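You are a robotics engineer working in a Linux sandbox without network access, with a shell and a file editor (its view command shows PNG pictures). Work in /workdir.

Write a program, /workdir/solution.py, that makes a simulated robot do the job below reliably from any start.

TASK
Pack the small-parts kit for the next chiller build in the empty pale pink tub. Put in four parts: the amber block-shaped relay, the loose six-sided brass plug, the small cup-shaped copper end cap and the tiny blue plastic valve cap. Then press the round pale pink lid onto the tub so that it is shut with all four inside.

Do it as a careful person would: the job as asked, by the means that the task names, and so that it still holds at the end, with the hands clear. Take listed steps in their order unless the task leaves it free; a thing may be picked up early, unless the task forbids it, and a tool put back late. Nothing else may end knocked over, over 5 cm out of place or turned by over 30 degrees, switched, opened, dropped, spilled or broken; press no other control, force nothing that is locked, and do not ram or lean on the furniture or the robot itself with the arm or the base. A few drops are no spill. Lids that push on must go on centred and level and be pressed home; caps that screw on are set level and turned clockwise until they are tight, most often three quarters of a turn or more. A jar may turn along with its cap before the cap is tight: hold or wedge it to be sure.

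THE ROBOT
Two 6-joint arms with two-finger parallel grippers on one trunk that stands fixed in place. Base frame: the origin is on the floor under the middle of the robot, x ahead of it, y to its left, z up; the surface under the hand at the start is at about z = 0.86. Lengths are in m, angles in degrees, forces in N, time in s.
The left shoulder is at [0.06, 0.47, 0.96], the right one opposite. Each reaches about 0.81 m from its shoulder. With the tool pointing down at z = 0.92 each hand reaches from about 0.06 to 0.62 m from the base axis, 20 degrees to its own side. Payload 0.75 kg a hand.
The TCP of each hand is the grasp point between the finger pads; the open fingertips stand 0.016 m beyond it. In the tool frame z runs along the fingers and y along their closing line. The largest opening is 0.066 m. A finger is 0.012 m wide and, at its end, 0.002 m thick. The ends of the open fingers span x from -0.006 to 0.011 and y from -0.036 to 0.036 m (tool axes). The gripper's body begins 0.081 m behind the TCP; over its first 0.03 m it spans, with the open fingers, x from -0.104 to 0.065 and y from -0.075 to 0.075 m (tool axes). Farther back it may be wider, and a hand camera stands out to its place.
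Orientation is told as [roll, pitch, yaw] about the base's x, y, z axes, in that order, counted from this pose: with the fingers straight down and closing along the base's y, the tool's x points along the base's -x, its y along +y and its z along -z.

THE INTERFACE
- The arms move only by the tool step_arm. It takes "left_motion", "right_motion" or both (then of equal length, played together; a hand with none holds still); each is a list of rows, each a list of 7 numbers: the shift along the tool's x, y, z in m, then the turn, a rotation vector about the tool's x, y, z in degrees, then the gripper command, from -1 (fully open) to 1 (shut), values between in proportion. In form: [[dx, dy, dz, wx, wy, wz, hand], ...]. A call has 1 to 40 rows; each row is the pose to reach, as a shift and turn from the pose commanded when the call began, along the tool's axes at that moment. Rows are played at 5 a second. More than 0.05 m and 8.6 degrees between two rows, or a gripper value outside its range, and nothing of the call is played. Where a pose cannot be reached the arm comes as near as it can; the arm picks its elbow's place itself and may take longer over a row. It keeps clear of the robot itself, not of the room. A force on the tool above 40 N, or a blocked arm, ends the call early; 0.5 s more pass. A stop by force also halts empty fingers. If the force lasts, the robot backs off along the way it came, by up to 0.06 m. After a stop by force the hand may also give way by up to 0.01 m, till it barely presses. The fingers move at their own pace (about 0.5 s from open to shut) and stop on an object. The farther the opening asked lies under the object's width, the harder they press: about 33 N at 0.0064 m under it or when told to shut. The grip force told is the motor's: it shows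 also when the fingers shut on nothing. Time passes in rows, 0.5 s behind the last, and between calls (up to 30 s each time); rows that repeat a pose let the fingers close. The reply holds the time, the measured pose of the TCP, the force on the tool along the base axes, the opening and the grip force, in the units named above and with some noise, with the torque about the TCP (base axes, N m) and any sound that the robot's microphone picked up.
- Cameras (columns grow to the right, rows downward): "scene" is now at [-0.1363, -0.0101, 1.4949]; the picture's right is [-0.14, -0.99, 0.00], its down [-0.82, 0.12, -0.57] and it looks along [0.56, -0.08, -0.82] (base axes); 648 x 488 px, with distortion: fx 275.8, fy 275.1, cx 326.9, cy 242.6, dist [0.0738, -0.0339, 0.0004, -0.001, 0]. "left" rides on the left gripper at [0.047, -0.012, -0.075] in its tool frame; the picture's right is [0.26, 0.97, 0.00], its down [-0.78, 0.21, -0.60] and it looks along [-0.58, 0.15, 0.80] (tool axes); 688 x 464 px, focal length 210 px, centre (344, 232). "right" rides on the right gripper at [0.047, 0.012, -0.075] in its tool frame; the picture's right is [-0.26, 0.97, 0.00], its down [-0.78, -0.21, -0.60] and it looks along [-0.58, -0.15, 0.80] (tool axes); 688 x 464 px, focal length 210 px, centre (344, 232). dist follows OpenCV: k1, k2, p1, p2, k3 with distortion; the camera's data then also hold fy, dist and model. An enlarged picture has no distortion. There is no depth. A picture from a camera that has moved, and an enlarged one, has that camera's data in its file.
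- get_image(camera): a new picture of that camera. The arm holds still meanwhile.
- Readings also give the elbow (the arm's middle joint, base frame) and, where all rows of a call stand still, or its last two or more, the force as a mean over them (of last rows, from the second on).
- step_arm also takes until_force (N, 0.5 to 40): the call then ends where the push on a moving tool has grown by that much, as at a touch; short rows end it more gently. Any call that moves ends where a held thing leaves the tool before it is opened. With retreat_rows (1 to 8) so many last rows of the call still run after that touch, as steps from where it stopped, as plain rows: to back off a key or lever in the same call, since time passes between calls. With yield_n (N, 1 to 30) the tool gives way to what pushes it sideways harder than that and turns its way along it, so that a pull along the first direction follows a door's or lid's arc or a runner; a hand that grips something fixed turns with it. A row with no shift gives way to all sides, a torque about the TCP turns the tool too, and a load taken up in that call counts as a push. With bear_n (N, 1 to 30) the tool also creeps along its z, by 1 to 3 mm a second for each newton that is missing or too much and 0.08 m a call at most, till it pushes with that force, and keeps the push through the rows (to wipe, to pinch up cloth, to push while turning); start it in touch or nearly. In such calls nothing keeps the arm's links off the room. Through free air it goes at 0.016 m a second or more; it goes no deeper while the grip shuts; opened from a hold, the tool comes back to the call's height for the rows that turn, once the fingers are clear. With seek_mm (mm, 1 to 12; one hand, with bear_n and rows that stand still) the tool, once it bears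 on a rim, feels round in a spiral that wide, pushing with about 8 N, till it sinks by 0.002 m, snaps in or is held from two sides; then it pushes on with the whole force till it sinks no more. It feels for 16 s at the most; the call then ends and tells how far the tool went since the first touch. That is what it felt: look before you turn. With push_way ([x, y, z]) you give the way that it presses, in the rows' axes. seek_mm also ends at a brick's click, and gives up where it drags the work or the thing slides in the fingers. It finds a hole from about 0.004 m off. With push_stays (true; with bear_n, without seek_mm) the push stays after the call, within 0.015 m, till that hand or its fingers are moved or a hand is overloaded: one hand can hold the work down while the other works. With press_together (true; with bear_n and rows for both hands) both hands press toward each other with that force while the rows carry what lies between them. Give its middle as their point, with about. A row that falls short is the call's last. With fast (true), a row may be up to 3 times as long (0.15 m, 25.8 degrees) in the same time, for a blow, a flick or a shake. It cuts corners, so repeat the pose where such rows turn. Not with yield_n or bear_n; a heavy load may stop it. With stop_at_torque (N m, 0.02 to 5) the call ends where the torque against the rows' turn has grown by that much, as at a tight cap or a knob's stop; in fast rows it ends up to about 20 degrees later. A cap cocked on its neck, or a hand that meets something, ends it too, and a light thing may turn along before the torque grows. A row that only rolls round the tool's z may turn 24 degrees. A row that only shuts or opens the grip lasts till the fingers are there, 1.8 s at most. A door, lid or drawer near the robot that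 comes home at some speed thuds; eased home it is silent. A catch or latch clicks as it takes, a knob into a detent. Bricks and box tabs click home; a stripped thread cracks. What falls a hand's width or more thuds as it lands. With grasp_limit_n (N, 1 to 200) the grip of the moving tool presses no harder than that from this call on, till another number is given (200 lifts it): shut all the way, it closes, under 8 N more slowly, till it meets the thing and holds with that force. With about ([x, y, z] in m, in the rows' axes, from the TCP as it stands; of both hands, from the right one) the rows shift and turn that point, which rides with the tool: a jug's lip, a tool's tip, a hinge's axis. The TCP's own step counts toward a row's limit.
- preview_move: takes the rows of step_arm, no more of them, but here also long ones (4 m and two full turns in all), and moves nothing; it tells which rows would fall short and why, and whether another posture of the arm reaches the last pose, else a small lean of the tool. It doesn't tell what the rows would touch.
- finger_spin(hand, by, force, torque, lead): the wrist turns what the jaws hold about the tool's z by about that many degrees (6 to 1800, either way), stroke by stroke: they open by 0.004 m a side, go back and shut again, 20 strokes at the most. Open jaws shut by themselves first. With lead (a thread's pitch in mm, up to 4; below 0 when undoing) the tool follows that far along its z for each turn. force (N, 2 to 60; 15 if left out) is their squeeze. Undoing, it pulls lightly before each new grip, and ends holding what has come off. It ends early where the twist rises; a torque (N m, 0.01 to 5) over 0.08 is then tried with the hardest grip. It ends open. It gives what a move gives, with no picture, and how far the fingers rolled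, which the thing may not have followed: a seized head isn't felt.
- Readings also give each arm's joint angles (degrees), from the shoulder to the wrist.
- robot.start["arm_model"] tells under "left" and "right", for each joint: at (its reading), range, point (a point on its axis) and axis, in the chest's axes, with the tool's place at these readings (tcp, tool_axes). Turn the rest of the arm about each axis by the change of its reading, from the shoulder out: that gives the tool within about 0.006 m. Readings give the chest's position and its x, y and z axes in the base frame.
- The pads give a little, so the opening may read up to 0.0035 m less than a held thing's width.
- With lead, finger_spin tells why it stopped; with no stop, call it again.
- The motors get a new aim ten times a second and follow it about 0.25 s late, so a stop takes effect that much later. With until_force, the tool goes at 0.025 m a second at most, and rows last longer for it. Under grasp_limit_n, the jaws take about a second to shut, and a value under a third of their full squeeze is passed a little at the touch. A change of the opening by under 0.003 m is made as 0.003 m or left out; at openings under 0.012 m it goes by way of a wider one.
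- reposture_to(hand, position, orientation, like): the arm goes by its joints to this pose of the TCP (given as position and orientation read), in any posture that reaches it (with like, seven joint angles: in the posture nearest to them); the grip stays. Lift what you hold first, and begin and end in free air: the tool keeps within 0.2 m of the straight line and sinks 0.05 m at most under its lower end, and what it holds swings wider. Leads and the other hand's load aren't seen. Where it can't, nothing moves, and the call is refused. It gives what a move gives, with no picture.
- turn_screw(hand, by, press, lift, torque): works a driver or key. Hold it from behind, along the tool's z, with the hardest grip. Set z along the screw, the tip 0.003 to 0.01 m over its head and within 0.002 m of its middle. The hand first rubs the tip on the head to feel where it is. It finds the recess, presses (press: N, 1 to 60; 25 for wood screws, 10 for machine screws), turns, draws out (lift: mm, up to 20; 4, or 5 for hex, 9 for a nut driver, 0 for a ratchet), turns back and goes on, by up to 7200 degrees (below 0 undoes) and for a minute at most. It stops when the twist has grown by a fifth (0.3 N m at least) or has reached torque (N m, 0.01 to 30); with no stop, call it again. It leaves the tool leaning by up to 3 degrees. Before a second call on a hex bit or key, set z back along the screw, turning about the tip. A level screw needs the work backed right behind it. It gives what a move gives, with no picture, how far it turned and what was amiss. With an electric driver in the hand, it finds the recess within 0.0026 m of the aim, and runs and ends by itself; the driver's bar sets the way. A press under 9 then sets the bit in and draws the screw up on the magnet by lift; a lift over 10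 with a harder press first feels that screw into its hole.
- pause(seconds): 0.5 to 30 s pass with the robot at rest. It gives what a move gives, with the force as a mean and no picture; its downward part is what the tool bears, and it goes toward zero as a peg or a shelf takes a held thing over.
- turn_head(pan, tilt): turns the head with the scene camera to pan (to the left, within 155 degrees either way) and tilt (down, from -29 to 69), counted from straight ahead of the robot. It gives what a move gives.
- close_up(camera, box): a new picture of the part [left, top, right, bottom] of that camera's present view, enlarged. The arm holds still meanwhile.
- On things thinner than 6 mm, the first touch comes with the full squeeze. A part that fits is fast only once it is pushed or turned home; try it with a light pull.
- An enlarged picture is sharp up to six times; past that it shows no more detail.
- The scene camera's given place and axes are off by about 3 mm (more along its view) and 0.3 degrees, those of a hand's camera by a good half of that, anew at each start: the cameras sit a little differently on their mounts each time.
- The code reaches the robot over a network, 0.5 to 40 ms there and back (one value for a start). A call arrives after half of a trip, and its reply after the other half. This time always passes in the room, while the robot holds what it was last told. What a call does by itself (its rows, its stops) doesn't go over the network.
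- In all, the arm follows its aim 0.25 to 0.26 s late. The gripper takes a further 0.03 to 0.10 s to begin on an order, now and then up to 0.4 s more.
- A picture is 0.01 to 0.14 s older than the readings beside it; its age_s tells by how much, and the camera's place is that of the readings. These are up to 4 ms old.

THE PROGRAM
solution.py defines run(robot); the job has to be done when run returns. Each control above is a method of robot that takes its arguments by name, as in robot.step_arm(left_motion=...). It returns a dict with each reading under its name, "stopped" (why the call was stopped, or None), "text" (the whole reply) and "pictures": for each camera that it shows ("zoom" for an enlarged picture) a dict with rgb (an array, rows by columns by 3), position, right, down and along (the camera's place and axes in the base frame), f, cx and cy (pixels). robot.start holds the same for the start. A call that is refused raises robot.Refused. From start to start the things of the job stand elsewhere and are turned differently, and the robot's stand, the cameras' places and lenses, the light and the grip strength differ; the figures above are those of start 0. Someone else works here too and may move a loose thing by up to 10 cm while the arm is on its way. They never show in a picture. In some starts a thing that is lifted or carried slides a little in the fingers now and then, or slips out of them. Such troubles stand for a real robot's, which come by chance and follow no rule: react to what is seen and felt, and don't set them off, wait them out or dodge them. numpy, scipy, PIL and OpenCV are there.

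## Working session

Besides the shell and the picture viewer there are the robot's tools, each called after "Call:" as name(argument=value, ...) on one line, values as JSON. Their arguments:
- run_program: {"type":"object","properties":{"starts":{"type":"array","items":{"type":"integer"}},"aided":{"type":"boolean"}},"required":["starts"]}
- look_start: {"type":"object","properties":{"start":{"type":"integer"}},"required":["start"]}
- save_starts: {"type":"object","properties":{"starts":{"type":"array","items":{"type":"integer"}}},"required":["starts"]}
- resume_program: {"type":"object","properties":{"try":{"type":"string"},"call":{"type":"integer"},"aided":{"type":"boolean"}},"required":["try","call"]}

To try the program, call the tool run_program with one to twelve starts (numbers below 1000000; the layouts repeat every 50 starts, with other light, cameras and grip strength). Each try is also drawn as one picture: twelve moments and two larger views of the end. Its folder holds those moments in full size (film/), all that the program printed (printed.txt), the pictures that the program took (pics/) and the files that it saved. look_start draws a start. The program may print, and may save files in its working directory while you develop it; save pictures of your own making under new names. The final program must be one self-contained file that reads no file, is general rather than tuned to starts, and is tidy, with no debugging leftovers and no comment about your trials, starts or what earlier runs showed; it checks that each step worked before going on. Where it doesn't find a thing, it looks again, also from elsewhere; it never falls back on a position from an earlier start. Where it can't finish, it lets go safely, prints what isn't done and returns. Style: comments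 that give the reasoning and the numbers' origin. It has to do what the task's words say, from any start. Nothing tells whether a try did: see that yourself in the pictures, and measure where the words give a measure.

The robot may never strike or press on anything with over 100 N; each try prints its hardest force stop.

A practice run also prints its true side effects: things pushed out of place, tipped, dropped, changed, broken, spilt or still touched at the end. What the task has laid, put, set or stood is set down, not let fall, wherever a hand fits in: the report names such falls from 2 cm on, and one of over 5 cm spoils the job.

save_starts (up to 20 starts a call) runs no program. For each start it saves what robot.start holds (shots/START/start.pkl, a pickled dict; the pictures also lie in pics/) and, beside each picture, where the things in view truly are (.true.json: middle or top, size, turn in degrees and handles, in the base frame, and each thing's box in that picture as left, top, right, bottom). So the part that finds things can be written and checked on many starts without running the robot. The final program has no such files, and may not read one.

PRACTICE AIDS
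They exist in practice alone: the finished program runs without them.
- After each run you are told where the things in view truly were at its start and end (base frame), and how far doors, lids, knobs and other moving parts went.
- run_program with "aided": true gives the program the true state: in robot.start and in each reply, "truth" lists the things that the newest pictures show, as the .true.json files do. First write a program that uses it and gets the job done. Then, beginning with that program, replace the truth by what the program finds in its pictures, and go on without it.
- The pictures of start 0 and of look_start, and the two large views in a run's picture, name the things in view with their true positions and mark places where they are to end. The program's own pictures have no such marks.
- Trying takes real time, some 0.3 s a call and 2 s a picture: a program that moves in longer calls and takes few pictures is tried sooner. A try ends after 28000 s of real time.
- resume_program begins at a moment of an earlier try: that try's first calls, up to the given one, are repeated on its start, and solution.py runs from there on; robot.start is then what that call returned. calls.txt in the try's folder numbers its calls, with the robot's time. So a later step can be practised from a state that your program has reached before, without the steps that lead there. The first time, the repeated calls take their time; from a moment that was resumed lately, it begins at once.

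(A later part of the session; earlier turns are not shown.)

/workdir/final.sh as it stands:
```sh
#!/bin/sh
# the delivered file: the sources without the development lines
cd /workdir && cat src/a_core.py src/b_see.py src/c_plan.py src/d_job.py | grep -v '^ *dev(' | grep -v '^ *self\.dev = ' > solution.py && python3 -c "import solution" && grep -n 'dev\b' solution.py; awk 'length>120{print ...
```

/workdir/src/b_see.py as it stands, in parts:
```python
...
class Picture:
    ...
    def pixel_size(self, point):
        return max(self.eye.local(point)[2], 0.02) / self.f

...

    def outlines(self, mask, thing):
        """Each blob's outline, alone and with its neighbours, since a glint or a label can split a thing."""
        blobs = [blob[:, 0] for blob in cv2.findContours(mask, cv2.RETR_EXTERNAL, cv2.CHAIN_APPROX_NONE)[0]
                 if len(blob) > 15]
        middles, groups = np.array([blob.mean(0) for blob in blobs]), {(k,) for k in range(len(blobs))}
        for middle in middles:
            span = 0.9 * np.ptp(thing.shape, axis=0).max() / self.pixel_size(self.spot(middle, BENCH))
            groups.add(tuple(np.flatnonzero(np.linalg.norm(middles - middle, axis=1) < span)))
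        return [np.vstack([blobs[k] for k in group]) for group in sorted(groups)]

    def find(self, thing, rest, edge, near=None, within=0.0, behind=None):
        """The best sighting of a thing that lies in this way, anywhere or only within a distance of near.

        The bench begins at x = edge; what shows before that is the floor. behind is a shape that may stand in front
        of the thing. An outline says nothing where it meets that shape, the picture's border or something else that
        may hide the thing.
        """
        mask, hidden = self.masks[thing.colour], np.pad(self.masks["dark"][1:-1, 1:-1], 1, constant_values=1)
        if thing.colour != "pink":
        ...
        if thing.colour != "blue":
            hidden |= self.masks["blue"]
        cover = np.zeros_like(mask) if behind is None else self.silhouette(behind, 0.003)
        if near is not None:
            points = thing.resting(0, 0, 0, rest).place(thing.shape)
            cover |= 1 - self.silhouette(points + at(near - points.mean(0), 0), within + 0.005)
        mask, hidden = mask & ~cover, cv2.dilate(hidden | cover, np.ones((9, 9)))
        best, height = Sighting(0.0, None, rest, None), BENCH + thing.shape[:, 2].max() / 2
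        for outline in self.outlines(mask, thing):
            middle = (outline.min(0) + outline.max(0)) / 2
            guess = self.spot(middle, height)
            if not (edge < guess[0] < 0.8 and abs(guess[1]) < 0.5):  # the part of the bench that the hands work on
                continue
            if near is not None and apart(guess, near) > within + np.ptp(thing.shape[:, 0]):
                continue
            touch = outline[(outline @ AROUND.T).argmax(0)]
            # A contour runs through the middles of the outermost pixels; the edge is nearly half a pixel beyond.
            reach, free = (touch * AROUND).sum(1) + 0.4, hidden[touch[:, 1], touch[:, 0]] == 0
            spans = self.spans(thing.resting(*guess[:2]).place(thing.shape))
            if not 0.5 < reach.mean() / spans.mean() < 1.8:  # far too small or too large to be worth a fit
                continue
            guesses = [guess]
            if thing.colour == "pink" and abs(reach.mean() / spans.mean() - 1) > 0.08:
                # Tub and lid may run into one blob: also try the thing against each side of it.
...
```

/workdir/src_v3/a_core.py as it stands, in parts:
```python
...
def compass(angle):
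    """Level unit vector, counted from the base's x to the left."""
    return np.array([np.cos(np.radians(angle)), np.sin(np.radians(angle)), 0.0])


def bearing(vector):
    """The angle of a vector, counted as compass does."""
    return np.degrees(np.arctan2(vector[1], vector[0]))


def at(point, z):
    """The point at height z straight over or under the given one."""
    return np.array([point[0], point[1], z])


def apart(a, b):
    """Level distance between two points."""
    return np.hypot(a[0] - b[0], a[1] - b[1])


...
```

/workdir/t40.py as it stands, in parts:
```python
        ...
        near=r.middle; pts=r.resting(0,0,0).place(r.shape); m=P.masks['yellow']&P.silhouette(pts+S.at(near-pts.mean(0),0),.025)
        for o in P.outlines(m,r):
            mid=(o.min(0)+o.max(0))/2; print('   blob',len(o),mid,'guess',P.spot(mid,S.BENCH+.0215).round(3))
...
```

```bash
cd /workdir && cat src/c_plan.py
```

```text
# ---------------------------------------------------------------------------------------------------- planning

# The gripper in its tool frame, after the robot's description and as measured in the hands' pictures.
# A finger, from its root to its end: z, least and greatest x, thickness.
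FINGER = np.array([(-0.068, -0.022, 0.022, 0.027), (-0.045, -0.026, 0.026, 0.025),
                   (-0.032, -0.021, 0.024, 0.023), (0.017, -0.004, 0.009, 0.003)])
PAD = np.array([0.0025, 0.0, 0.010])  # the point that is set on a part: mid finger, 7 mm short of the end


def fingers(opening):
    """Points along the fingers' outer edges."""
    points = []
    for z in np.linspace(FINGER[0, 0], FINGER[-1, 0], 18):
        low, high, thick = (np.interp(z, FINGER[:, 0], FINGER[:, k]) for k in (1, 2, 3))
        points += product((low, high), (opening / 2 + thick, -opening / 2 - thick), [z])
    return np.array(points)


def plate(low, high, half, z):
    """Points 7 mm apart at most, over x from low to high and y from -half to half."""
    xs, ys = (np.linspace(a, b, int((b - a) / 0.007) + 2) for a, b in ((low, high), (-half, half)))
    return np.array(list(product(xs, ys, [z])))


# The undersides of the fingers' rail, the camera, and the housing before, behind and above them.
BODY = np.vstack([plate(-0.02, 0.02, 0.075, -0.075), plate(0.033, 0.061, 0.026, -0.06),
                  plate(0.058, 0.065, 0.026, -0.085), plate(-0.104, -0.02, 0.025, -0.085),
                  plate(0.04, 0.045, 0.045, -0.15)])

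TRAVEL = 1.02  # the TCP's height between places: a held relay then clears the rim by 2 cm
NEAR = 0.04  # the last look is taken this far short of a grip, with the fingertips still clear of the thing
PINCH_OPENING = 0.046  # 2 cm to spare on either side of the tub's wall

# The lid is held from left and right, by two fingertips a side, which centre it as two V-blocks would.
LID_OPENING = 0.055  # about the lid's radius, which sets the tips 30 degrees to either side
LID_TILT = 28  # the hands lean apart by this, so that their housings clear each other
LID_REACH = 0.058  # from the lid's axis to a TCP: 0.049 to the tips, which lead the TCP by 0.009 when pressed
TIP_DROP = 0.019  # a fingertip's lowest corner under the TCP, from FINGER at that tilt
CARRY = RIM + 0.018  # height of the carried lid's lower edge


def hover(arm, pose):
    """The pose at travelling height over this one."""
    return arm.within_reach(pose.at_height(max(TRAVEL, pose.p[2])))


def grid(xs, ys, cell):
    """Spots on the bench over a range of x and one of y."""
    return [np.array([x, y, BENCH]) for x, y in product(*(np.arange(a, b + cell / 2, cell) for a, b in (xs, ys)))]


def clasp(arms, lid, half=LID_REACH):
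    """Poses of both hands beside a lid whose underside has this pose, with the tips 2 mm over its lower edge."""
    return {arm: Pose(lid.place([0, arm.sign * half, TIP_DROP + 0.002]), lid.R @ leaning(-90 * arm.sign, LID_TILT))
            for arm in arms}


class Planner:
    """Chooses grips and places. Reach and room are hard limits; the weights of the costs only rank what is left."""

    def __init__(self, arms, tub, lid, parts):
        self.arms, self.tub, self.lid, self.parts = arms, tub, lid, parts
        self.bench = None
        self.filled = np.zeros((0, 3))  # spots in the tub where parts lie, from its axis
        self.troubles, self.ease, self.chance = 0, 0, np.random.default_rng(0)

    def impasse(self, why):
        """Nothing was found: the next search may do with smaller margins."""
        self.ease = min(self.ease + 1, 3)
        return Mishap(why)

    def whim(self):
        """A cost by chance that grows with the troubles, so that what has failed is not simply done again."""
        return self.chance.uniform(0, 0.3 * min(self.troubles, 4))

    def loose(self, *but):
        return [thing for thing in (self.tub, self.lid, *self.parts) if thing.pose and thing not in but]

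    def gaps(self, points, *but):
        """Room round each point, to the clutter and to the job's things but those named."""
        return np.min([self.bench.gaps(points)] + [thing.gaps(points) for thing in self.loose(*but)], axis=0)

    def room(self, arm, pose, opening, *but):
        """The least room round the gripper on its way down from travelling height to this pose."""
        near = pose.backed(NEAR)
        path = np.vstack([np.linspace(pose.p, near.p, 3), np.linspace(near.p, hover(arm, near).p, 4)[1:]])
        cloud = np.vstack([fingers(opening), BODY[::2]]) @ pose.R.T + path[:, None]
        if cloud[..., 2].min() < BENCH + 0.001:
            return 0.0
        return self.gaps(cloud[cloud[..., 2] < RIM + 0.015], *but).min(initial=1)  # the tub is the tallest thing

    def grip(self, arm, part, *but):
        """Pose and opening for taking a part, or None twice.

        The part is held near its top and across its narrow side, with the fingers leaning back: that lifts the
        camera, which is what meets the tub's rim first, so that the part can go deep.
        """
        pad = at(part.middle, max(part.top - (part.hold if part.rest == UPRIGHT else 0.011), BENCH + 0.012))
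        yaw = bearing((part.pose.R @ turn("xyz", [*part.rest, 0]).T)[:, 0])
        ways = []
        for heading, tilt in product(yaw + np.arange(0, 360, 10), [*range(-30, 60, 10), 55]):
            R, width = leaning(heading, tilt), part.width(heading + 90)
            pose = Pose(pad - R @ PAD, R)
            cost = (arm.strain(pose) + arm.strain(hover(arm, pose.backed(NEAR))) + 0.002 * arm.swing(pose)
                    + 0.03 * abs(tilt + 20) + 200 * width + self.whim())
            if cost < np.inf and width < 0.037 + 0.003 * self.ease:  # the relay's long side, but not its diagonal
                ways.append((cost, pose, min(width + 0.022, JAW)))
        best = (np.inf, None, None)
        for cost, pose, opening in sorted(ways, key=lambda way: way[0]):
            if cost < best[0]:
                room = self.room(arm, pose, opening, part, *but)
                # 5 mm cover the errors of sight and arm; more is welcome.
                cost += 200 * max(0.018 - room, 0) if room > 0.005 - 0.0015 * self.ease else np.inf
                if cost < best[0]:
                    best = (cost, pose, opening)
        return best[1:]

    def stopover(self, arm, part, grip):
        """The pose that sets a held part down on the nearest clear spot where the hand can point straight down."""
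        spots = grid((self.bench.edge + 0.05, 0.58), (-0.34, 0.34), 0.02)
        for spot in sorted(spots, key=lambda spot: apart(spot, part.middle)):
            if apart(spot, arm.shoulder) < 0.53 and self.gaps(spot, part) > 0.05:
                for R in (turn("z", swing) for swing in (0, 30, -30, 60, -60)):
                    pose = Pose(spot + R @ (grip.p - at(part.middle, BENCH - 0.001)), R @ grip.R)
                    if arm.strain(pose) < np.inf and self.room(arm, pose, 0.055, part) > 0.012:
                        return pose
        raise self.impasse(f"there is no room to set the {part.name} down")

    def way_in(self, arm, part, grip, opening):
        """The pose in the tub at which to let a part go and the length of the way down to it, or None twice."""
        held, centre = grip.local(part.points), at(self.tub.middle, RIM)
        depths = np.arange(0.0, 0.08, 0.002)
        # Fingers as far apart as round the relay fill the tub's mouth at their roots, and could wedge in it.
        margin = 0.0035 if opening > 0.03 else 0.0025
        best = (np.inf, None, None)
        for tilt, offset in product(range(-25, 15, 5), (-0.003, 0.0, 0.003)):
            # The tub is round, so the depth is found once for all headings: down along the fingers, till they
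            # come near the wall, the housing near the rim, or the part near the floor.
            R = leaning(0, tilt)
            path = offset * R[:, 0] + depths[:, None] * R[:, 2]
            inner, outer = (points @ R.T + path[:, None] for points in (np.vstack([fingers(opening), held]), BODY))
            radius, height = np.linalg.norm(inner[..., :2], axis=-1), inner[..., 2]
            wall = np.hypot(np.maximum(height, 0), np.maximum(BORE + TAPER * np.minimum(height, 0) - radius, 0))
            rim = np.hypot(np.maximum(outer[..., 2], 0), np.linalg.norm(outer[..., :2], axis=-1) - BORE - 0.002)
            fall = RIM - FLOOR + height.min(1)
            k = np.sum(np.minimum.accumulate((wall.min(1) > margin) & (rim.min(1) > 0.006) & (fall > 0.002))) - 1
            # The fingers are shorter than the tub is deep, so a low part falls a little; never near 5 cm.
            if k < 0 or fall[k] > (0.035 if part.rest == UPRIGHT else 0.042):
                continue
            back = (held @ R[2]).min() / R[2, 2] + 0.012 + depths[k]  # from where the part is 12 mm over the rim
            for frame in (Pose(centre, turn("z", heading)) for heading in range(0, 360, 15)):
                pose = Pose(frame.place(path[k]), frame.R @ R)
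                aside = at(pose.place(held.mean(0)) - centre, 0)
                crowd = np.exp(-np.sum((self.filled - aside) ** 2, axis=1) / 0.018 ** 2).sum()
                # Best is a short fall onto free floor, and near the wall on the robot's side, which leaves the most
                # room for the parts to come.
                cost = (arm.strain(pose) + arm.strain(pose.backed(back)) + 0.001 * arm.swing(pose) + self.whim()
                        + 100 * max(fall[k], 0.008) + 0.01 * crowd + 30 * (aside[0] / 2 - np.linalg.norm(aside)))
                if cost < best[0]:
                    best = (cost, pose, back)
                    self.dev = (bearing(pose.R[:, 1]) - 90, tilt, offset, fall[k], crowd / 1000, *aside[:2])
        return best[1:]

    def pinches(self):
        """The ways to take the tub by its wall, as (cost, arm, pose), the best first."""
        ways = []
        for arm, swing, tilt, side in product(self.arms, range(-60, 61, 15), range(0, 70, 10), (90, -90)):
            heading = arm.heading(self.tub.middle) + swing
            height = RIM - 0.004 + 0.00035 * max(tilt - 40, 0)  # a flat finger would foul the curve of the rim
            pose = Pose(at(self.tub.middle + 0.05 * compass(heading + side), height), leaning(heading, tilt))
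            cost = 2 * arm.strain(pose) + 0.02 * abs(tilt - 10) + 0.005 * abs(swing) + self.whim()
            if cost < np.inf and self.room(arm, pose, PINCH_OPENING, self.tub) > 0.002:
                ways.append((cost, arm, pose))
        return sorted(ways, key=lambda way: way[0])

    def shift_of_tub(self, ready):
        """Arm, pinch, new spot and lift that take the tub to where ready(margin) holds.

        The best spot is in the middle at the front, where both arms reach with the elbows well bent; it has room
        round it, and nothing on the way to lift the tub over.
        """
        stands, now, pinches = [], self.tub.pose, self.pinches()
        front = self.bench.edge + TUB_FOOT + 0.008
        home = [max(front, 0.28), 0.0]
        for spot in grid((front, 0.5), (-0.2, 0.2), 0.01):
            room = self.gaps(spot, self.tub) - TUB_RADIUS
            if room > 0.02:
                path = np.linspace(now.p, spot, 15)
                tops = [thing.top for thing in self.loose(self.tub) if thing.gaps(path).min() < TUB_RADIUS + 0.008]
                lift = max(tops + [BENCH]) - BENCH + 0.012
                stands.append((apart(spot, home) + 3 * max(0.06 - room, 0) + 3 * lift, spot, lift))
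        for _, spot, lift in sorted(stands, key=lambda stand: stand[0]):
            ways = ((arm, pose, spot, lift) for _, arm, pose in pinches
                    if all(arm.strain(pose.shifted(by)) < limit for by, limit in (
                        (spot - now.p, 0.3), (spot - now.p + lift * UP, 0.3), (lift * UP, np.inf))))
            self.tub.pose = level(spot, BENCH)
            way = pinches and ready(0.02) and next(ways, None)  # 2 cm, for a tub that shifts in the pinch
            self.tub.pose = now
            if way:
                return way
        raise self.impasse("the tub cannot be brought within reach")

    def serves(self, arm, margin=0.0):
        """Whether the arm reaches down into the tub, with its wrist straight above."""
        return apart(self.tub.middle, arm.shoulder) < 0.57 - margin

    def next_part(self):
        """The first part that can be taken, and the arm: the nearer one, or one that spares moving the tub."""
        for part in self.loose(self.tub, self.lid):
            for arm in sorted(self.arms, key=lambda arm: max(apart(part.middle, arm.shoulder), 0.5)
                              - 0.07 * self.serves(arm)):
                if self.grip(arm, part, self.tub)[0]:
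                    return arm, part
        for part in self.parts:  # how they lie may have been misjudged, so they are to be found anew
            part.pose = None
        raise self.impasse("no hand can get at the parts that are left")

    def span(self, point):
        """The stretch of the farther arm when both carry the lid over a point."""
        hands = clasp(self.arms, level(point, CARRY)).items()
        return max(arm.stretch(pose) if arm.strain(pose) < np.inf else np.inf for arm, pose in hands)

    def both_reach(self, point, margin):
        # A nearly straight arm is stiff along its length, and could not keep up an even squeeze.
        return self.span(point) + margin < 0.555 + 0.01 * self.ease

    def can_clasp(self, spot, margin):
        """Whether both hands could come down beside the lid if it lay at this spot."""
        hands = clasp(self.arms, level(spot, BENCH + 0.002), LID_REACH + 0.02).items()
        return (self.gaps(spot, self.lid) > LID_RADIUS + 0.005 + margin and self.both_reach(spot, margin)
                and all(self.room(arm, pose, LID_OPENING, self.lid) > 0.004 + margin / 2 for arm, pose in hands))

    def places_for_lid(self, start):
        """Spots where the lid could be clasped even if it ended 12 mm off, the easiest and nearest first."""
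        spots = grid((self.bench.edge + LID_RADIUS, 0.48), (-0.04, 0.04), 0.01)
        return sorted((spot for spot in spots if self.can_clasp(spot, 0.012)),
                      key=lambda spot: max(self.span(spot), 0.52) + 0.05 * apart(spot, start) + self.whim() / 100)

    def push_of_lid(self):
        """Arm, first pose and stroke with which two fingertips slide the lid to such a spot, or None."""
        start = self.lid.pose.p
        spots = self.places_for_lid(start)[:15]
        nearer = min(self.arms, key=lambda arm: apart(start, arm.shoulder))
        if spots and apart(start, nearer.shoulder) > 0.53:  # a far lid may have to be drawn nearer first
            spots += [start - 0.07 * compass(nearer.heading(start) + swing) for swing in (0, 30, -30)]
        # The hand pushes the lid ahead of it, or is turned round and draws it.
        for (flip, tilt), spot, arm in product(((0, LID_TILT), (0, 10), (180, 10), (180, 25)), spots, self.arms):
            way = bearing(spot - start)
            behind = start - (LID_REACH + 0.02) * compass(way) + (TIP_DROP + 0.002) * UP
            first = Pose(behind, leaning(way + flip, tilt))
            length = apart(spot, start) + 0.02
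            path = [first.shifted(along * compass(way)) for along in np.linspace(0, length, 6)]
            if (max(map(arm.strain, path)) < np.inf
                    and self.gaps(np.linspace(start, spot, 12), self.lid).min() > LID_RADIUS + 0.004
                    and all(self.room(arm, pose, LID_OPENING, self.lid) > 0.004 for pose in path)):
                return arm, first, length * compass(way)
        return None
```

```bash
cd /workdir && wc src/d_job.py && sed -n 1,290p src/d_job.py
```

```text
  682  3968 34290 src/d_job.py


# ---------------------------------------------------------------------------------------------------- the job

# Middles of overlapping enlarged views that together cover the bench map.
TILES = [np.array([x, y, BENCH]) for x in (0.28, 0.43, 0.58) for y in (-0.33, -0.11, 0.11, 0.33)]
GRIP = 14  # ample for parts of some ten grams, and under half the full squeeze, for the sake of the thin caps
SQUEEZE = 11  # of each hand on the lid: enough to outweigh the joints' friction
EMPTY = 0.012  # fingers nearer together than this hold no part; the thinnest is 0.017 across

Hold = namedtuple("Hold", "arm part grip")


class Job:
    def __init__(self, robot):
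        self.robot, self.rig = robot, Rig(robot)
        self.tub, self.lid, self.shut_tub, *self.parts = things_of_the_job()
        self.plan = Planner(self.rig.arms, self.tub, self.lid, self.parts)
        self.scene = self.bench = None  # the scene camera's whole view, and the map made from it
        self.holding = None
        self.let_in, self.packed = [], []  # parts let go in the tub, and parts known to lie there
        self.areas = {}  # of each colour in the tub, when a part was last counted
        self.lid_from = None  # where the lid was last picked up
        self.lid_on = self.seated = False  # it is on the tub; it is also centred, with its skirt over the rim

    # ---- looking

    def view(self, point, half=0.17):
        """The scene camera's enlarged view of a point and so far to either side of it."""
        (u, v), w = self.scene.pixels(point), half / self.scene.pixel_size(point)
        box = [int(u - w), int(v - 0.75 * w), int(u + w), int(v + 0.75 * w)]
        return Picture(self.robot.close_up(camera="scene", box=box)["pictures"]["zoom"])

    def sight(self, arm):
        """A picture of the hand's camera. It also tells where the hand truly is, which changes with posture."""
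        picture = Picture(self.robot.get_image(camera=arm.side)["pictures"][arm.side])
        mount = Pose(arm.read.local(picture.eye.p), arm.read.R.T @ picture.eye.R)

        def eye(error):
            tool = arm.corrected(arm.read, error)
            return Pose(tool.place(mount.p), tool.R @ mount.R)

        error = self.bench.place(picture, eye, arm.error)
        dev("sight", arm, error, self.bench)
        if error is not None:
            arm.error = error
        picture.eye = eye(arm.error)
        return picture

    def find(self, picture, thing, rest, near=None, within=0.0):
        """Picture.find, allowing for the tub wherever it may stand in front."""
        eye, behind = picture.eye.p, None
        if self.tub.pose and thing is not self.tub:
            if near is None or np.linalg.norm(near - eye) >= np.linalg.norm(self.tub.middle - eye):
                behind = self.tub.points
        return picture.find(thing, rest, self.bench.edge, near, within, behind)

    def find_again(self, picture, thing, within):
        return self.find(picture, thing, thing.rest, thing.middle, within)

    def search(self, things, pictures, *area):
        """Look for things, however they lie, in these pictures; return those whose place is still unknown."""
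        for thing in things:
            found = [self.find(picture, thing, rest, *area) for picture in pictures for rest in thing.rests]
            best = max(found, key=merit)
            dev("seen" if best.score > thing.sure else "weak", thing, best)
            if best.score > thing.sure:
                thing.pose, thing.rest = best.pose, best.rest
                thing.rivals = [rival for rival in found
                                if rival.score > 0.3 and apart(rival.middle, best.middle) < 0.025]
        return [thing for thing in things if thing.pose is None]

    def search_by_hand(self, missing):
        """The same from above, with the hands' cameras, which see behind the tub and the clutter."""
        for arm, (x, y) in product(self.rig.arms, ((0.5, 0.05), (0.3, 0.0), (0.5, 0.25))):
            if missing:
                point = np.array([x, y * arm.sign, TRAVEL + 0.02])
                self.park(arm)
                self.travel(arm, Pose(point, leaning(arm.heading(point), 0)))
                missing = self.search(missing, [self.sight(arm)])
        return missing

    def survey(self):
        """Map the bench, find the things, and learn each hand's error."""
        self.park()
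        self.rig.note(self.robot.turn_head(pan=0, tilt=48))  # at the middle of the map; the head then stays
        self.scene = Picture(self.robot.get_image(camera="scene")["pictures"]["scene"])
        tiles, things = [self.view(point) for point in TILES], [self.tub, self.lid, *self.parts]
        self.bench = BenchMap(tiles)
        missing = self.search(things, tiles)
        for arm, (x, y) in product(self.rig.arms, ((0.32, 0.27), (0.38, 0.2))):
            if not arm.error.any():
                point = np.array([x, y * arm.sign, TRAVEL])
                self.rig.move({arm: Pose(point, leaning(arm.heading(point), -15))})
                missing = self.search(missing, [self.sight(arm)])
        self.search_by_hand(missing)
        self.bench.leave_out([thing for thing in things if thing.pose])
        self.plan.bench = self.bench

    def review(self):
        """Check with the hands out of the way that all is where it is thought to be, and find what is not."""
        self.park()
        whole = self.view(np.array([0.42, 0.0, BENCH]), 0.36)
        if len(self.packed) == len(self.parts) and self.tub.pose and self.covered(whole):
            self.lid_on, self.seated = True, False  # it has slipped from the hands onto the tub
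            return
        held = [self.holding.part] if self.holding else []
        things = [thing for thing in (self.tub, self.lid, *self.parts) if thing not in self.packed + held]
        for thing in things:
            # Where a thing is expected, a third of its outline will do.
            if thing.pose and self.find_again(whole, thing, 0.012).score < 0.3 and not (
                    thing is not self.tub and self.tub.pose and whole.hides(self.tub, thing)):
                thing.pose = None
        missing = [thing for thing in things if thing.pose is None]
        if missing:
            dev("missing", missing)
            missing = self.search(missing, [self.view(point) for point in TILES])
            missing = self.search_by_hand(missing)
        if self.tub in missing:
            raise Mishap("the tub is nowhere to be seen")
        if self.lid in missing:
            self.park()
            if not self.covered(whole):
                self.move_tub_aside()
            raise Mishap("the lid is not lying on the bench")
        if missing:
            self.look_for_strays(missing)
        # A part that shows on the bench round the tub is not packed after all.
        self.packed = self.search(self.packed, [whole], self.tub.middle, 0.16)
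        self.park()

    def look_for_strays(self, missing):
        """Parts that are nowhere on the bench may have slipped into the tub, or lie there under the others."""
        arm = min(self.rig.arms, key=lambda arm: apart(self.tub.middle, arm.shoulder))
        self.park(arm)
        self.travel(arm, Pose(self.tub.middle, leaning(arm.heading(self.tub.middle) + 120, -20)))
        self.look_inside(arm, missing)
        for part in missing:
            if part not in self.packed + self.let_in:
                self.park()
                self.move_tub_aside()
                raise Mishap(f"the {part.name} is nowhere to be seen")
        self.packed = list({*self.packed, *missing})

    def look_inside(self, arm, parts):
        """From over the tub, note where its floor is taken, and count those parts whose colour has grown there."""
        picture = self.sight(arm)
        floor = np.array([at(spot, 0) for spot in grid((-0.044, 0.044), (-0.044, 0.044), 0.002)])
        floor = floor[np.linalg.norm(floor, axis=1) < 0.045]
        u, v = picture.pixel_index(at(self.tub.middle, FLOOR + 0.02) + floor)  # at the height of the parts' tops
        filled = {part.colour: floor[picture.masks[part.colour][v, u] > 0] for part in self.parts}
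        areas = {colour: len(spots) * 0.002 ** 2 for colour, spots in filled.items()}
        self.plan.filled = np.vstack([*filled.values(), filled["yellow"]])  # the tall relay counts double
        dev("colours", {k: round(v * 1e6) for k, v in areas.items()})
        # A square centimetre is a third of what the smallest part shows from above.
        new = [part for part in parts if areas[part.colour] > self.areas.get(part.colour, 0) + 1e-4]
        if new:
            self.packed, self.areas = self.packed + new, areas

    def choose_rest(self, picture, thing):
        """Settle how a part lies: only the right way puts it at the same place in a second view."""
        def agreement(first):
            second = self.find(picture, thing, first.rest, first.middle, 0.02)
            return merit(first) + merit(second) - (apart(first.middle, second.middle) / 0.01 if second.pose else 2)

        firsts = [max(rivals, key=merit) for rivals in (
            [rival for rival in thing.rivals if rival.rest == rest] for rest in thing.rests) if rivals]
        if len(firsts) > 1:
            _, thing.pose, thing.rest, _ = max(firsts, key=agreement)
        thing.rivals = []

    def spot(self, arm, thing):
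        """Locate a thing anew from the hand that is about to touch it, and return by how much its place changes.

        Someone may have moved it, or moved the tub into the hand's way, by up to 10 cm.
        """
        picture = self.sight(arm)
        if thing is not self.tub:
            tub = self.find_again(picture, self.tub, 0.12)
            if tub.score > 0.5 and apart(tub.middle, self.tub.middle) > 0.025:
                self.tub.pose = tub.pose
                raise Mishap("the tub has been moved")
        self.choose_rest(picture, thing)
        sighting = self.find_again(picture, thing, 0.02)
        if sighting.score < 0.3:  # a finger may hide it
            dev("weak", thing, sighting)
            sighting = self.find_again(self.view(thing.middle), thing, 0.02)
        dev("seen", thing, sighting)
        before, thing.pose = thing.middle, sighting.pose if sighting.score > 0.3 else None
        if thing.pose is None:
            raise Mishap(f"the {thing.name} is not where it was")
        return at(thing.middle - before, 0)

    # ---- getting about

    def rise(self, arms):
        low = {arm: hover(arm, arm.pose) for arm in arms if arm.pose.p[2] < TRAVEL - 0.015}
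        if low:
            self.rig.move(low)

    def travel(self, arm, pose):
        """Go up, then across to over a pose."""
        self.rise([arm])
        self.rig.move({arm: hover(arm, pose)}, 0.04)

    def park(self, *but):
        """Take the hands in front of their shoulders, out of each other's way and of the scene camera's view."""
        goals = {arm: Pose([0.3, 0.5 * arm.sign, 1.08], leaning(-30 * arm.sign, 0))
                 for arm in self.rig.arms if arm not in but}
        goals = {arm: goal for arm, goal in goals.items() if np.linalg.norm(goal.p - arm.pose.p) > 0.03}
        if goals:
            self.rise(goals)
            self.rig.move(goals, 0.045, learn=False)

    def look_over(self, arm, thing, goal, back=NEAR):
        """Look from above before coming down; return the goal as shifted with the thing."""
        self.travel(arm, goal.backed(back))
        return goal.shifted(self.spot(arm, thing))

    def close_in(self, arm, thing, goal, back=NEAR):
        """Come down to short of the goal, look once more, and go in along the fingers; return the goal as shifted."""
        if apart(arm.pose.p, hover(arm, goal.backed(back)).p) > 0.01 or arm.swing(goal) > 10:
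            self.travel(arm, goal.backed(back))
        self.rig.move({arm: goal.backed(back)}, 0.02)
        goal = goal.shifted(self.spot(arm, thing))
        self.rig.settle({arm: goal.backed(back)})
        self.rig.move({arm: goal}, 0.01, learn=False)
        dev("arrived", arm, goal)
        miss = goal.local(arm.pose.p)
        if max(np.hypot(*miss[:2]), -miss[2]) > 0.008:  # more than friction explains
            raise Mishap(f"the hand is held up at the {thing.name}")
        return goal

    # ---- the tub

    def move_tub(self, ready):
        """Lift the tub by its wall and set it down where ready(margin) holds."""
        def has_wall():
            return 0.0005 < arm.width < 0.01  # it is 0.0035 thick

        arm, pinch, spot, lift = self.plan.shift_of_tub(ready)
        dev("move_tub", arm, pinch, spot, lift)
        arm.opening = PINCH_OPENING
        pinch = self.close_in(arm, self.tub, self.look_over(arm, self.tub, pinch))
        self.rig.jaws(arm, 0.0, grasp_limit_n=GRIP + 1)
        dev("shut", arm, self.tub)
        if not has_wall():
            raise Mishap("the fingers have missed the tub's wall")
        there = pinch.shifted(spot - self.tub.pose.p)
        down = there.shifted(-0.002 * UP)  # a little too low, to be sure that it stands
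        try:
            self.rig.move({arm: pinch.shifted(lift * UP)}, 0.012, learn=False)
            self.rig.move({arm: there.shifted(lift * UP)}, 0.02, learn=False)
        except Mishap:
            if has_wall():  # stopped on the way: the fingers may not open with the tub in the air
                self.rig.move({arm: arm.pose.at_height(down.p[2])}, 0.008, learn=False)
            raise
        self.rig.move({arm: down}, 0.008, learn=False)
        self.tub.pose = level(spot, BENCH)
        self.rig.jaws(arm, 0.03)
        self.rig.move({arm: there.backed(NEAR)}, 0.02)

    def move_tub_aside(self):
        """What is not found may be hidden behind the tub, or lean on it and lie down when it is taken away."""
        here = self.tub.middle
        self.move_tub(lambda margin: apart(self.tub.middle, here) > 0.08)

    # ---- the parts

    def take(self, arm, part):
        """Grip a part and lift it. The grip is chosen again after the look from above, which shows its turn better."""
        grip, arm.opening = self.plan.grip(arm, part)
        self.look_over(arm, part, grip)
        grip, opening = self.plan.grip(arm, part)
        if grip is None:
            raise Mishap(f"there is no room to take the {part.name}")
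        arm.opening = opening
        grip = self.close_in(arm, part, grip)
        self.rig.settle({arm: grip}, 0.002, 0.01)
        self.rig.jaws(arm, 0.0, grasp_limit_n=GRIP)
        dev("shut", arm, part)
        if arm.width < EMPTY:
            raise Mishap(f"the fingers have missed the {part.name}")
        self.holding = Hold(arm, part, arm.pose)
        self.rig.move({arm: grip.backed(NEAR)}, 0.015, learn=False)

    def lower(self, arm, goal, left):
        """Go the last of the way straight down in short steps, and stop where the held part meets something.

        The force reading is mostly friction; a hand that stays 3 mm over its aim is the finer sign.
```

```bash
cd /workdir && sed -n '291,$p' src/d_job.py
```

```text
        """
        for height in np.linspace(left, 0, 2 + int(left / 0.009))[1:]:
            pose = goal.shifted(height * UP)
            self.rig.move({arm: pose}, 0.005, learn=False)
            dev("arrived", arm, pose)
            if arm.pose.p[2] - pose.p[2] > 0.003:
                break

    def set_down(self):
        """Set the held part on the bench."""
        arm, part, grip = self.holding
        there = self.plan.stopover(arm, part, grip)
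        dev("set_down", arm, there)
        self.travel(arm, there.backed(NEAR))
        self.rig.move({arm: there.backed(NEAR)}, 0.02)
        self.sight(arm)
        self.rig.move({arm: there.shifted(0.008 * UP)}, 0.01, learn=False)
        self.lower(arm, there.shifted(-0.002 * UP), 0.008)
        self.rig.jaws(arm, arm.width + 0.02)
        part.pose = Pose(at(there.place(grip.local(part.pose.p)), part.pose.p[2]), there.R @ grip.R.T @ part.pose.R)
        self.holding = None
        self.rig.move({arm: there.backed(NEAR)}, 0.02)

    def draw_out(self, arm, opening):
        """Rise from a part that has been let go in the tub, to where there is room to open wider in case it sticks."""
        low = arm.pose
        for _ in range(3):
            self.rig.move({arm: low.backed(0.022)}, 0.01, learn=False)
            self.rig.jaws(arm, opening + 0.01)
            if arm.width > opening + 0.005:
                return
            # No more room than below: the tub is wedged on the fingers and has come along. Set it down and free it.
            dev("wedged", arm.width)
            self.rig.move({arm: low}, 0.008, learn=False)
            self.rig.jaws(arm, arm.width - 0.004)
        raise Mishap("the tub is stuck on the fingers")

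    def put_in(self):
        """Lower the held part into the tub, let it go and see that it is there."""
        arm, part, grip = self.holding
        opening = arm.width + 0.005  # just free of the part, as there is little room to open in the tub
        inside, back = self.plan.way_in(arm, part, grip, opening)
        if inside is None:  # not with this grip: take it anew from a better spot
            self.set_down()
            return
        dev("way_in", self.plan)
        inside = self.look_over(arm, self.tub, inside, back)
        # Above the height of the relay, the tallest part, it is brought over its spot near the wall. From there
        # it goes straight down, past what is in the tub already.
        left = max(FLOOR + 0.046 - inside.place(grip.local(part.points))[:, 2].min(), 0)
        inside = self.close_in(arm, self.tub, inside.shifted(left * UP), back - left).shifted(-left * UP)
        self.lower(arm, inside, left)
        self.rig.jaws(arm, opening)
        self.holding, part.pose = None, None
        self.let_in.append(part)
        dev("released", self, part)
        self.draw_out(arm, opening)
        self.rig.move({arm: inside.backed(back)}, 0.015, learn=False)
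        self.rig.jaws(arm, JAW)
        self.look_inside(arm, [part])

    def pack(self):
        """One step with the next part: make the tub ready for it, or put it in."""
        if not self.holding:
            arm, part = self.plan.next_part()

            def ready(margin):
                return self.plan.serves(arm, margin) and self.plan.grip(arm, part)[0]

            if not ready(0):
                self.move_tub(ready)
                return
            self.take(arm, part)
        self.put_in()

    # ---- the lid

    def touch_bench(self, goals):
        """Feel for the bench under poses that are 2 mm over it: a lid 12 mm high needs a truer height than sight's."""
        for _ in range(3):
            self.rig.move({arm: pose.shifted(0.008 * UP) for arm, pose in goals.items()}, 0.015, learn=False)
            self.rig.move({arm: pose.shifted(-0.011 * UP) for arm, pose in goals.items()}, 0.005, learn=False)
            highs = {arm: arm.pose.p[2] - (pose.p[2] - 0.002) for arm, pose in goals.items()}
            dev("touch", [(arm.side, round(high * 1000, 1)) for arm, high in highs.items()])
            # Over half the lid's height, it is likelier the lid than an error of sight, unless it keeps happening.
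            if max(highs.values()) > 0.007 + 0.001 * self.plan.troubles:
                raise Mishap("the fingertips have come down on the lid")
            for arm, high in highs.items():
                arm.error[2] -= 1000 * high
            if min(highs.values()) > -0.007:  # else a hand has all but reached its aim, and may still be in the air
                return
        raise Mishap("the fingertips do not meet the bench")

    def push_lid(self, arm, first, way):
        """Slide the lid along the bench. The stroke begins 2 cm behind it."""
        dev("push", arm.side, _tl(first), way * 1000)
        arm.opening = LID_OPENING
        first = self.look_over(arm, self.lid, first.shifted(0.012 * UP))
        first = self.close_in(arm, self.lid, first).shifted(-0.012 * UP)
        self.touch_bench({arm: first})
        self.rig.move({arm: first}, 0.005, learn=False)
        self.rig.move({arm: first.shifted(way)}, 0.012, learn=False)
        ahead = compass(bearing(way))
        self.lid.pose = self.lid.pose.shifted(way - 0.02 * ahead)
        self.rig.move({arm: first.shifted(way - 0.015 * ahead + 0.015 * UP)}, 0.015, learn=False)

    def lid_in_hands(self):
        """The middle of the held lid's underside, and half the distance between the hands."""
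        left, right = (arm.pose.p for arm in self.rig.arms)
        return (left + right) / 2 - (TIP_DROP + 0.002) * UP, np.linalg.norm(left - right) / 2

    def lid_is_held(self):
        """Hands that squeeze come together unless the lid is between them."""
        return self.rig.left.force[1] < 0 and abs(self.lid_in_hands()[1] - LID_REACH) < 0.007

    def carry(self, point, step=0.008, R=np.eye(3), free=True):
        """Take the lid's underside to a pose, keeping up the squeeze; free tells that it touches nothing there."""
        for _ in range(3):
            if self.lid_is_held():
                with suppress(Mishap):  # squeeze and friction together may pass for an overload
                    self.rig.move(clasp(self.rig.arms, Pose(point, R), self.lid_in_hands()[1]), step, free, False)
                    dev("carry", point * 1000, "miss", (self.lid_in_hands()[0] - point) * 1000, (self.rig.left.pose.p - self.rig.right.pose.p) * 1000)
                    if self.lid_is_held():
                        return
        raise Mishap("the lid is not between the hands")

    def hands_beside(self, lid):
        """Take both hands over the places 4 cm to either side of the lid."""
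        for arm in self.rig.arms:
            arm.opening = LID_OPENING
        goals = clasp(self.rig.arms, lid, LID_REACH + 0.04)
        self.rig.move({arm: hover(arm, pose) for arm, pose in goals.items()}, 0.04)

    def pick_up_lid(self, lid, sink):
        """Close in on the lid, squeeze and lift it.

        Fingertips that lean tend to climb its side, so they are aimed too low by sink, to bear on what it lies on.
        """
        arms, z = self.rig.arms, lid.p[2] + TIP_DROP
        self.lid_from = lid.p
        self.rig.move(clasp(arms, lid.shifted(-(sink + 0.001) * UP), LID_REACH - 0.002), 0.005, learn=False)
        for arm in arms:
            arm.force = np.array([0.0, -SQUEEZE * arm.sign, 0.0])
        self.rig.move({arm: arm.pose.at_height(z - sink) for arm in arms}, learn=False)
        dev("tips", [round(1000 * (arm.pose.p[2] - z), 1) for arm in arms])
        if max(arm.pose.p[2] for arm in arms) > z + 0.008 - sink:
            self.let_go()
            raise Mishap("the fingertips have ridden up the lid's side")
        for arm in arms:  # from here on the hands' heights count from the lid, so that it is carried level
            arm.error[2] -= 1000 * (arm.pose.p[2] - z - 0.002)
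        start = self.lid_in_hands()[0]
        for height in np.linspace(lid.p[2], CARRY, 2 + int((CARRY - lid.p[2]) / 0.03))[1:]:
            self.carry(at(start, height))

    def let_go(self):
        """End the squeeze and draw the hands apart."""
        for arm in self.rig.arms:
            arm.force, arm.opening = np.zeros(3), LID_OPENING + 0.004
        self.rig.move({arm: arm.pose.shifted([0, 0.02 * arm.sign, 0]) for arm in self.rig.arms}, 0.008, learn=False)

    def lay_down(self):
        """Lay the held lid where it can be clasped again, or else back where it was."""
        spot = (self.plan.places_for_lid(self.lid_from) + [self.lid_from])[0]
        self.carry(at(self.lid_in_hands()[0], CARRY))
        self.carry(at(spot, CARRY))
        self.carry(spot - 0.003 * UP, free=False)
        self.let_go()
        self.lid.pose = level(spot, BENCH)

    def tub_below(self):
        """The tub's pose, from what the carried lid leaves in view of it."""
        under = self.lid_in_hands()[0]
        picture = self.view(at(self.tub.middle, BENCH + 0.06), 0.2)
        lid = level(under, under[2]).place(self.lid.shape)
        sighting = picture.find(self.tub, UPRIGHT, self.bench.edge, self.tub.middle, 0.13, lid)
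        dev("seen", self.tub, sighting)
        if sighting.score < 0.25:  # its foot and sides are about 0.4 of the outline
            raise Mishap("the tub is not to be seen under the lid")
        return sighting.pose

    def seat_lid(self):
        """Get the lid's skirt over the rim, which it fits more closely than the hands can aim.

        The lid is tipped, comes down with its low edge 7 mm outside the rim, and is drawn across till that edge
        hooks the rim and takes the tub along. It is then centred, and is lowered level. If it stays on top of the
        rim, the same is done from another side.
        """
        for way in map(compass, (0, 180, 90, 270)):
            for _ in range(4):
                self.tub.pose = self.tub_below()
                if not self.plan.both_reach(self.tub.middle, 0.0):
                    raise Mishap("the tub is out of reach of both hands")
                if apart(self.tub.middle, self.lid_in_hands()[0]) < 0.004:
                    break
                self.carry(at(self.tub.middle, CARRY))
            else:
                raise Mishap("the tub does not stay under the lid")
            # 8 degrees lower the edge by 8 mm, the skirt's depth.
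            rim, tipped = at(self.tub.middle, RIM), spin(8 * np.cross(way, UP))
            self.carry(rim - 0.007 * way + 0.014 * UP, 0.005, tipped)
            self.carry(rim - 0.007 * way + 0.008 * UP, 0.003, tipped)
            for along, up, R in ((-0.007, 0.002, tipped), (0.008, 0.002, tipped),
                                 (0.008, -0.004, np.eye(3)), (0.007, -0.010, np.eye(3))):
                self.carry(rim + along * way + up * UP, 0.003, R, free=False)
            if self.snapped() or self.lid_in_hands()[0][2] < RIM - 0.003:
                self.tub.pose, self.lid_on, self.seated = level(self.lid_in_hands()[0], BENCH), True, True
                self.jog_lid()
                return
            self.carry(at(self.lid_in_hands()[0], CARRY), 0.005)
        raise Mishap("the lid does not drop over the rim")

    def jog_lid(self):
        """Let the lid go and nudge it from either side, so that a skirt that still rests on the rim drops."""
        held = {arm: arm.pose for arm in self.rig.arms}
        self.let_go()
        for arm, push in zip(self.rig.arms, (0.004, 0.002)):
            for out in (-push, 0.02):
                self.rig.move({arm: held[arm].shifted([0, out * arm.sign, -0.001])}, 0.006, learn=False)
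            dev("jog", arm.side)

    def put_lid_on(self):
        """One step with the lid: bring the tub or the lid within reach of both hands, or carry the lid over."""
        plan = self.plan

        def ready(margin):
            return plan.both_reach(self.tub.middle, margin) and (
                plan.can_clasp(self.lid.middle, 0.0) or plan.push_of_lid())

        way = ready(0.005)
        if not way:
            self.move_tub(ready)
        elif not plan.can_clasp(self.lid.middle, 0.0):
            self.push_lid(*way)
        else:
            self.hands_beside(self.lid.pose)
            self.spot(self.rig.left, self.lid)
            self.rig.move(clasp(self.rig.arms, self.lid.pose.shifted(0.06 * UP), LID_REACH + 0.03), 0.02)
            for arm in self.rig.arms:
                self.spot(arm, self.lid)
            self.touch_bench(clasp(self.rig.arms, self.lid.pose, LID_REACH + 0.02))
            self.pick_up_lid(self.lid.pose, 0.004)
            self.seat_lid()

    def snapped(self):
        """The snap is the only sure sign: a lid that lies loose is just 2 mm higher than one that is shut."""
        return "snap" in self.rig.heard

    def covered(self, picture):
        """Whether the tub's mouth shows the lit top of the lid; the shaded inside has half the bench's brightness."""
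        u, v = picture.pixel_index(at(self.tub.middle, RIM) + ring(0.015, 0))
        return picture.masks["pink"][v, u].mean() > 0.8 and np.median(picture.light[v, u]) > -0.35

    def check_lid(self):
        """See that the lid is on the tub and where they stand; return how well they match a shut tub."""
        picture = self.view(self.tub.middle, 0.2)
        sighting = picture.find(self.shut_tub, UPRIGHT, self.bench.edge, self.tub.middle, 0.13)
        dev("seen", self.shut_tub, sighting)
        # A lid that lies askew spoils the fit, so then only a clear move of the tub is believed.
        if sighting.score > 0.3 and (self.seated or apart(sighting.middle, self.tub.middle) > 0.012):
            self.tub.pose = sighting.pose
        self.lid_on = self.covered(picture)
        if not self.lid_on:
            raise Mishap("the lid is not on the tub")
        return sighting.score

    def press_lid(self):
        """Press the lid level, with four fingertips round its middle, harder and harder till it snaps."""
        rig = self.rig
        for arm in rig.arms:
            arm.opening = 0.04
        top = at(self.tub.middle, SEAT + LID_HEIGHT + TIP_DROP)
        # The tips land well inside the rim; so near together, the hands have to lean apart more.
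        tips = {arm: Pose(top + [0, 0.042 * arm.sign, 0], leaning(-90 * arm.sign, 40)) for arm in rig.arms}
        clear = {arm: pose.shifted([0, 0.015 * arm.sign, 0.04]) for arm, pose in tips.items()}
        self.rise(rig.arms)
        rig.move(clear)
        match = self.check_lid()
        if apart(top, self.tub.middle) > 0.006:
            self.seated = match > 0.6  # the tub has been moved, or else the lid lies askew
            raise Mishap("the lid is not under the fingers")
        rig.move({arm: pose.shifted(0.012 * UP) for arm, pose in tips.items()}, 0.01)
        rig.move({arm: pose.shifted(-0.004 * UP) for arm, pose in tips.items()}, 0.004, learn=False)
        # A push fit takes 45 N at most. Twice 29 is more, and each hand stays under its stop at 40.
        for force in (7, 12, 17, 22, 26, 29):
            if not self.snapped():
                for arm in rig.arms:
                    arm.force = -force * UP
                rig.move({arm: arm.pose for arm in rig.arms}, learn=False, relax=False)
                dev("press", force, [_tl(a.pose) for a in rig.arms], rig.reply["left_wrist_force"], rig.reply["right_wrist_force"])
        for arm in rig.arms:
            arm.force = np.zeros(3)
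        rig.move(clear, 0.01, learn=False)

    def reseat_lid(self):
        """Lift a lid that lies on the tub but is not centred, and seat it again."""
        lid = level(self.tub.middle, RIM - 0.003)  # with one side sunk in, it lies about halfway to its seat
        self.hands_beside(lid)
        for arm in self.rig.arms:
            self.sight(arm)
        self.rig.settle(clasp(self.rig.arms, lid.shifted(-0.001 * UP), LID_REACH + 0.04))
        self.pick_up_lid(lid, 0.0)
        self.lid_on = apart(self.tub_below().p, self.tub.middle) > 0.01  # a tub that has come along seems farther
        if self.lid_on:
            self.carry(lid.p - 0.003 * UP, 0.004, free=False)
            self.let_go()
        else:
            self.seat_lid()

    def shut(self):
        """One step with the lid on the tub. True once it has snapped and is still seen there, with the hands clear."""
        if self.snapped():
            self.park()
        self.check_lid()
        if self.snapped():
            return True
        if not self.seated:
            self.reseat_lid()
        self.press_lid()
        self.seated = self.snapped()
        if not self.seated:
            raise Mishap("the lid has not snapped shut")
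        return False

    # ---- the whole

    def step(self):
        """Do what comes next as things stand; True when the job is done."""
        if self.plan.bench is None:
            self.survey()
        if not self.lid_on:
            self.review()
        if self.lid_on:
            return self.shut()
        if len(self.packed) < len(self.parts):
            self.pack()
        else:
            self.rig.heard = ""
            self.put_lid_on()
        return False

    def recover(self):
        """After a mishap: lay the lid down, keep a part that is still held, and back out along the fingers."""
        if self.lid_is_held():
            self.lay_down()
        for arm in self.rig.arms:
            arm.force = np.zeros(3)
            if self.holding and arm is self.holding.arm and arm.width < EMPTY:
                self.holding.part.pose, self.holding = None, None
            if arm.opening == 0 and not self.holding:
                self.rig.jaws(arm, 0.03)
            if arm.pose.p[2] < TRAVEL - 0.015:
                inside = self.tub.pose and apart(arm.pose.p, self.tub.middle) < 0.04
                back = RIM + 0.05 - arm.pose.p[2] if inside else NEAR
                self.rig.move({arm: arm.within_reach(arm.pose.backed(back))}, 0.015, learn=False)
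        self.park()
        for arm in self.rig.arms:
            self.rig.resync(arm)

    def leave_off(self):
        """Set down what is held, take the hands clear, and say what is not done."""
        try:
            self.recover()
            if self.holding:
                self.set_down()
            self.park()
        except Exception as fault:
            print("Could not clear the hands:", fault)
        left = [f"the {part.name} is not in the tub" for part in self.parts if part not in self.packed]
        print("Not done:", "; ".join(left + ["the lid is not known to be shut"]))

    def work(self):
        """Step on till the job is done, for up to three times the steps that it takes, and through ten troubles."""
        troubled = False
        for _ in range(50):
            try:
                if troubled:
                    self.recover()
                    troubled = False
                if self.step():
                    print("The four parts are in the tub and its lid is shut.")
                    return
            except Exception as fault:  # a mishap, a refused call or a useless picture: none may strand the hands
                print("Trouble:", fault)
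                troubled = True
                self.plan.troubles += 1
                if self.plan.troubles > 10:
                    break
        self.leave_off()


def run(robot):
    Job(robot).work()
```

```bash
cd /workdir && cp src/b_see.py /tmp/b_see_before.py && python3 - <<'EOF'
import re
p='src/b_see.py'; s=open(p).read()
old=s[s.index('    def outlines(self, mask, thing):'):s.index('    def find(self, thing, rest, edge, near=None')]
new='''    def outlines(self, mask, thing, place):
        """Each blob's outline, alone and with its neighbours, since a glint or a label can split a thing.

        place(pixel) tells where a thing that shows at that pixel would be.
        """
        blobs = [blob[:, 0] for blob in cv2.findContours(mask, cv2.RETR_EXTERNAL, cv2.CHAIN_APPROX_NONE)[0]
                 if len(blob) > 15]
        middles, groups = np.array([blob.mean(0) for blob in blobs]), {(k,) for k in range(len(blobs))}
        for middle in middles:
            span = np.ptp(thing.shape, axis=0).max() / self.pixel_size(place(middle))
            groups.add(tuple(np.flatnonzero(np.linalg.norm(middles - middle, axis=1) < span)))
        return [np.vstack([blobs[k] for k in group]) for group in sorted(groups)]

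'''
s=s.replace(old,new)
old=s[s.index('        for outline in self.outlines(mask, thing):'):s.index('            touch = outline[')]
new='''
        def place(pixel):  # a flat line of sight may come down far beyond the thing, so it is cut short near it
            spot = self.spot(pixel, height)
            if near is None or apart(spot, near) < within:
                return spot
            return at(near + within * compass(bearing(spot - near)), height)

        for outline in self.outlines(mask, thing, place):
            middle = (outline.min(0) + outline.max(0)) / 2
            guess = place(middle)
            if not (edge < guess[0] < 0.8 and abs(guess[1]) < 0.5):  # the part of the bench that the hands work on
                continue
'''
s=s.replace(old,new)
open(p,'w').write(s)
EOF
sh final.sh; sed -i 's/for o in P.outlines(m,r):/for o in P.outlines(m,r,lambda px:near):/' t40.py; python3 t40.py
```

```text
 1588 10661 83790 solution.py
021_left [ 1.   0.7  1.7 -0.9  0.3  0.6] 0.0 None eye z 1.107
029_left [ 2.   1.4  1.9 -0.8  0.3  0.6] 0.61 [0.545 0.024 0.889] eye z 1.086
055_left [-1.5  2.4  1.9 -0.5 -0.7  0.7] 0.77 [0.546 0.023 0.889] eye z 1.116
080_left [ 2.   3.6  2.7 -0.9 -0.8  0.5] 0.5 [0.544 0.023 0.889] eye z 1.034
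083_left [ 3.9  3.6  3.1 -0.8 -0.4  0.6] 0.79 [0.545 0.02  0.889] eye z 0.939
   blob 66 [310.5 220.5] guess [ 0.546 -0.44   0.882]
   blob 260 [332.  194.5] guess [ 0.553 -0.089  0.882]
   blob 388 [336.5 167. ] guess [ 0.543 -0.004  0.882]
   blob 46 [344.5 208. ] guess [ 0.581 -0.15   0.882]
   blob 148 [342. 180.] guess [ 0.552 -0.03   0.882]
   blob 276 [346.5 152.5] guess [0.544 0.024 0.882]
   blob 128 [352. 123.] guess [0.54  0.054 0.882]
107_left [ 3.2  4.1  3.8 -0.9 -0.5  0.7] 0.45 [0.544 0.023 0.889] eye z 1.025
110_left [ 4.5  3.6  3.6 -0.7 -0.2  0.6] 0.59 [0.546 0.02  0.889] eye z 0.936
   blob 66 [310.5 221.5] guess [ 0.545 -0.43   0.882]
   blob 229 [331.5 198. ] guess [ 0.552 -0.091  0.882]
   blob 362 [337. 171.] guess [ 0.543 -0.002  0.882]
   blob 163 [342. 194.] guess [ 0.559 -0.062  0.882]
   blob 296 [347.5 167. ] guess [0.548 0.01  0.882]
   blob 133 [352. 130.] guess [0.539 0.054 0.882]
```

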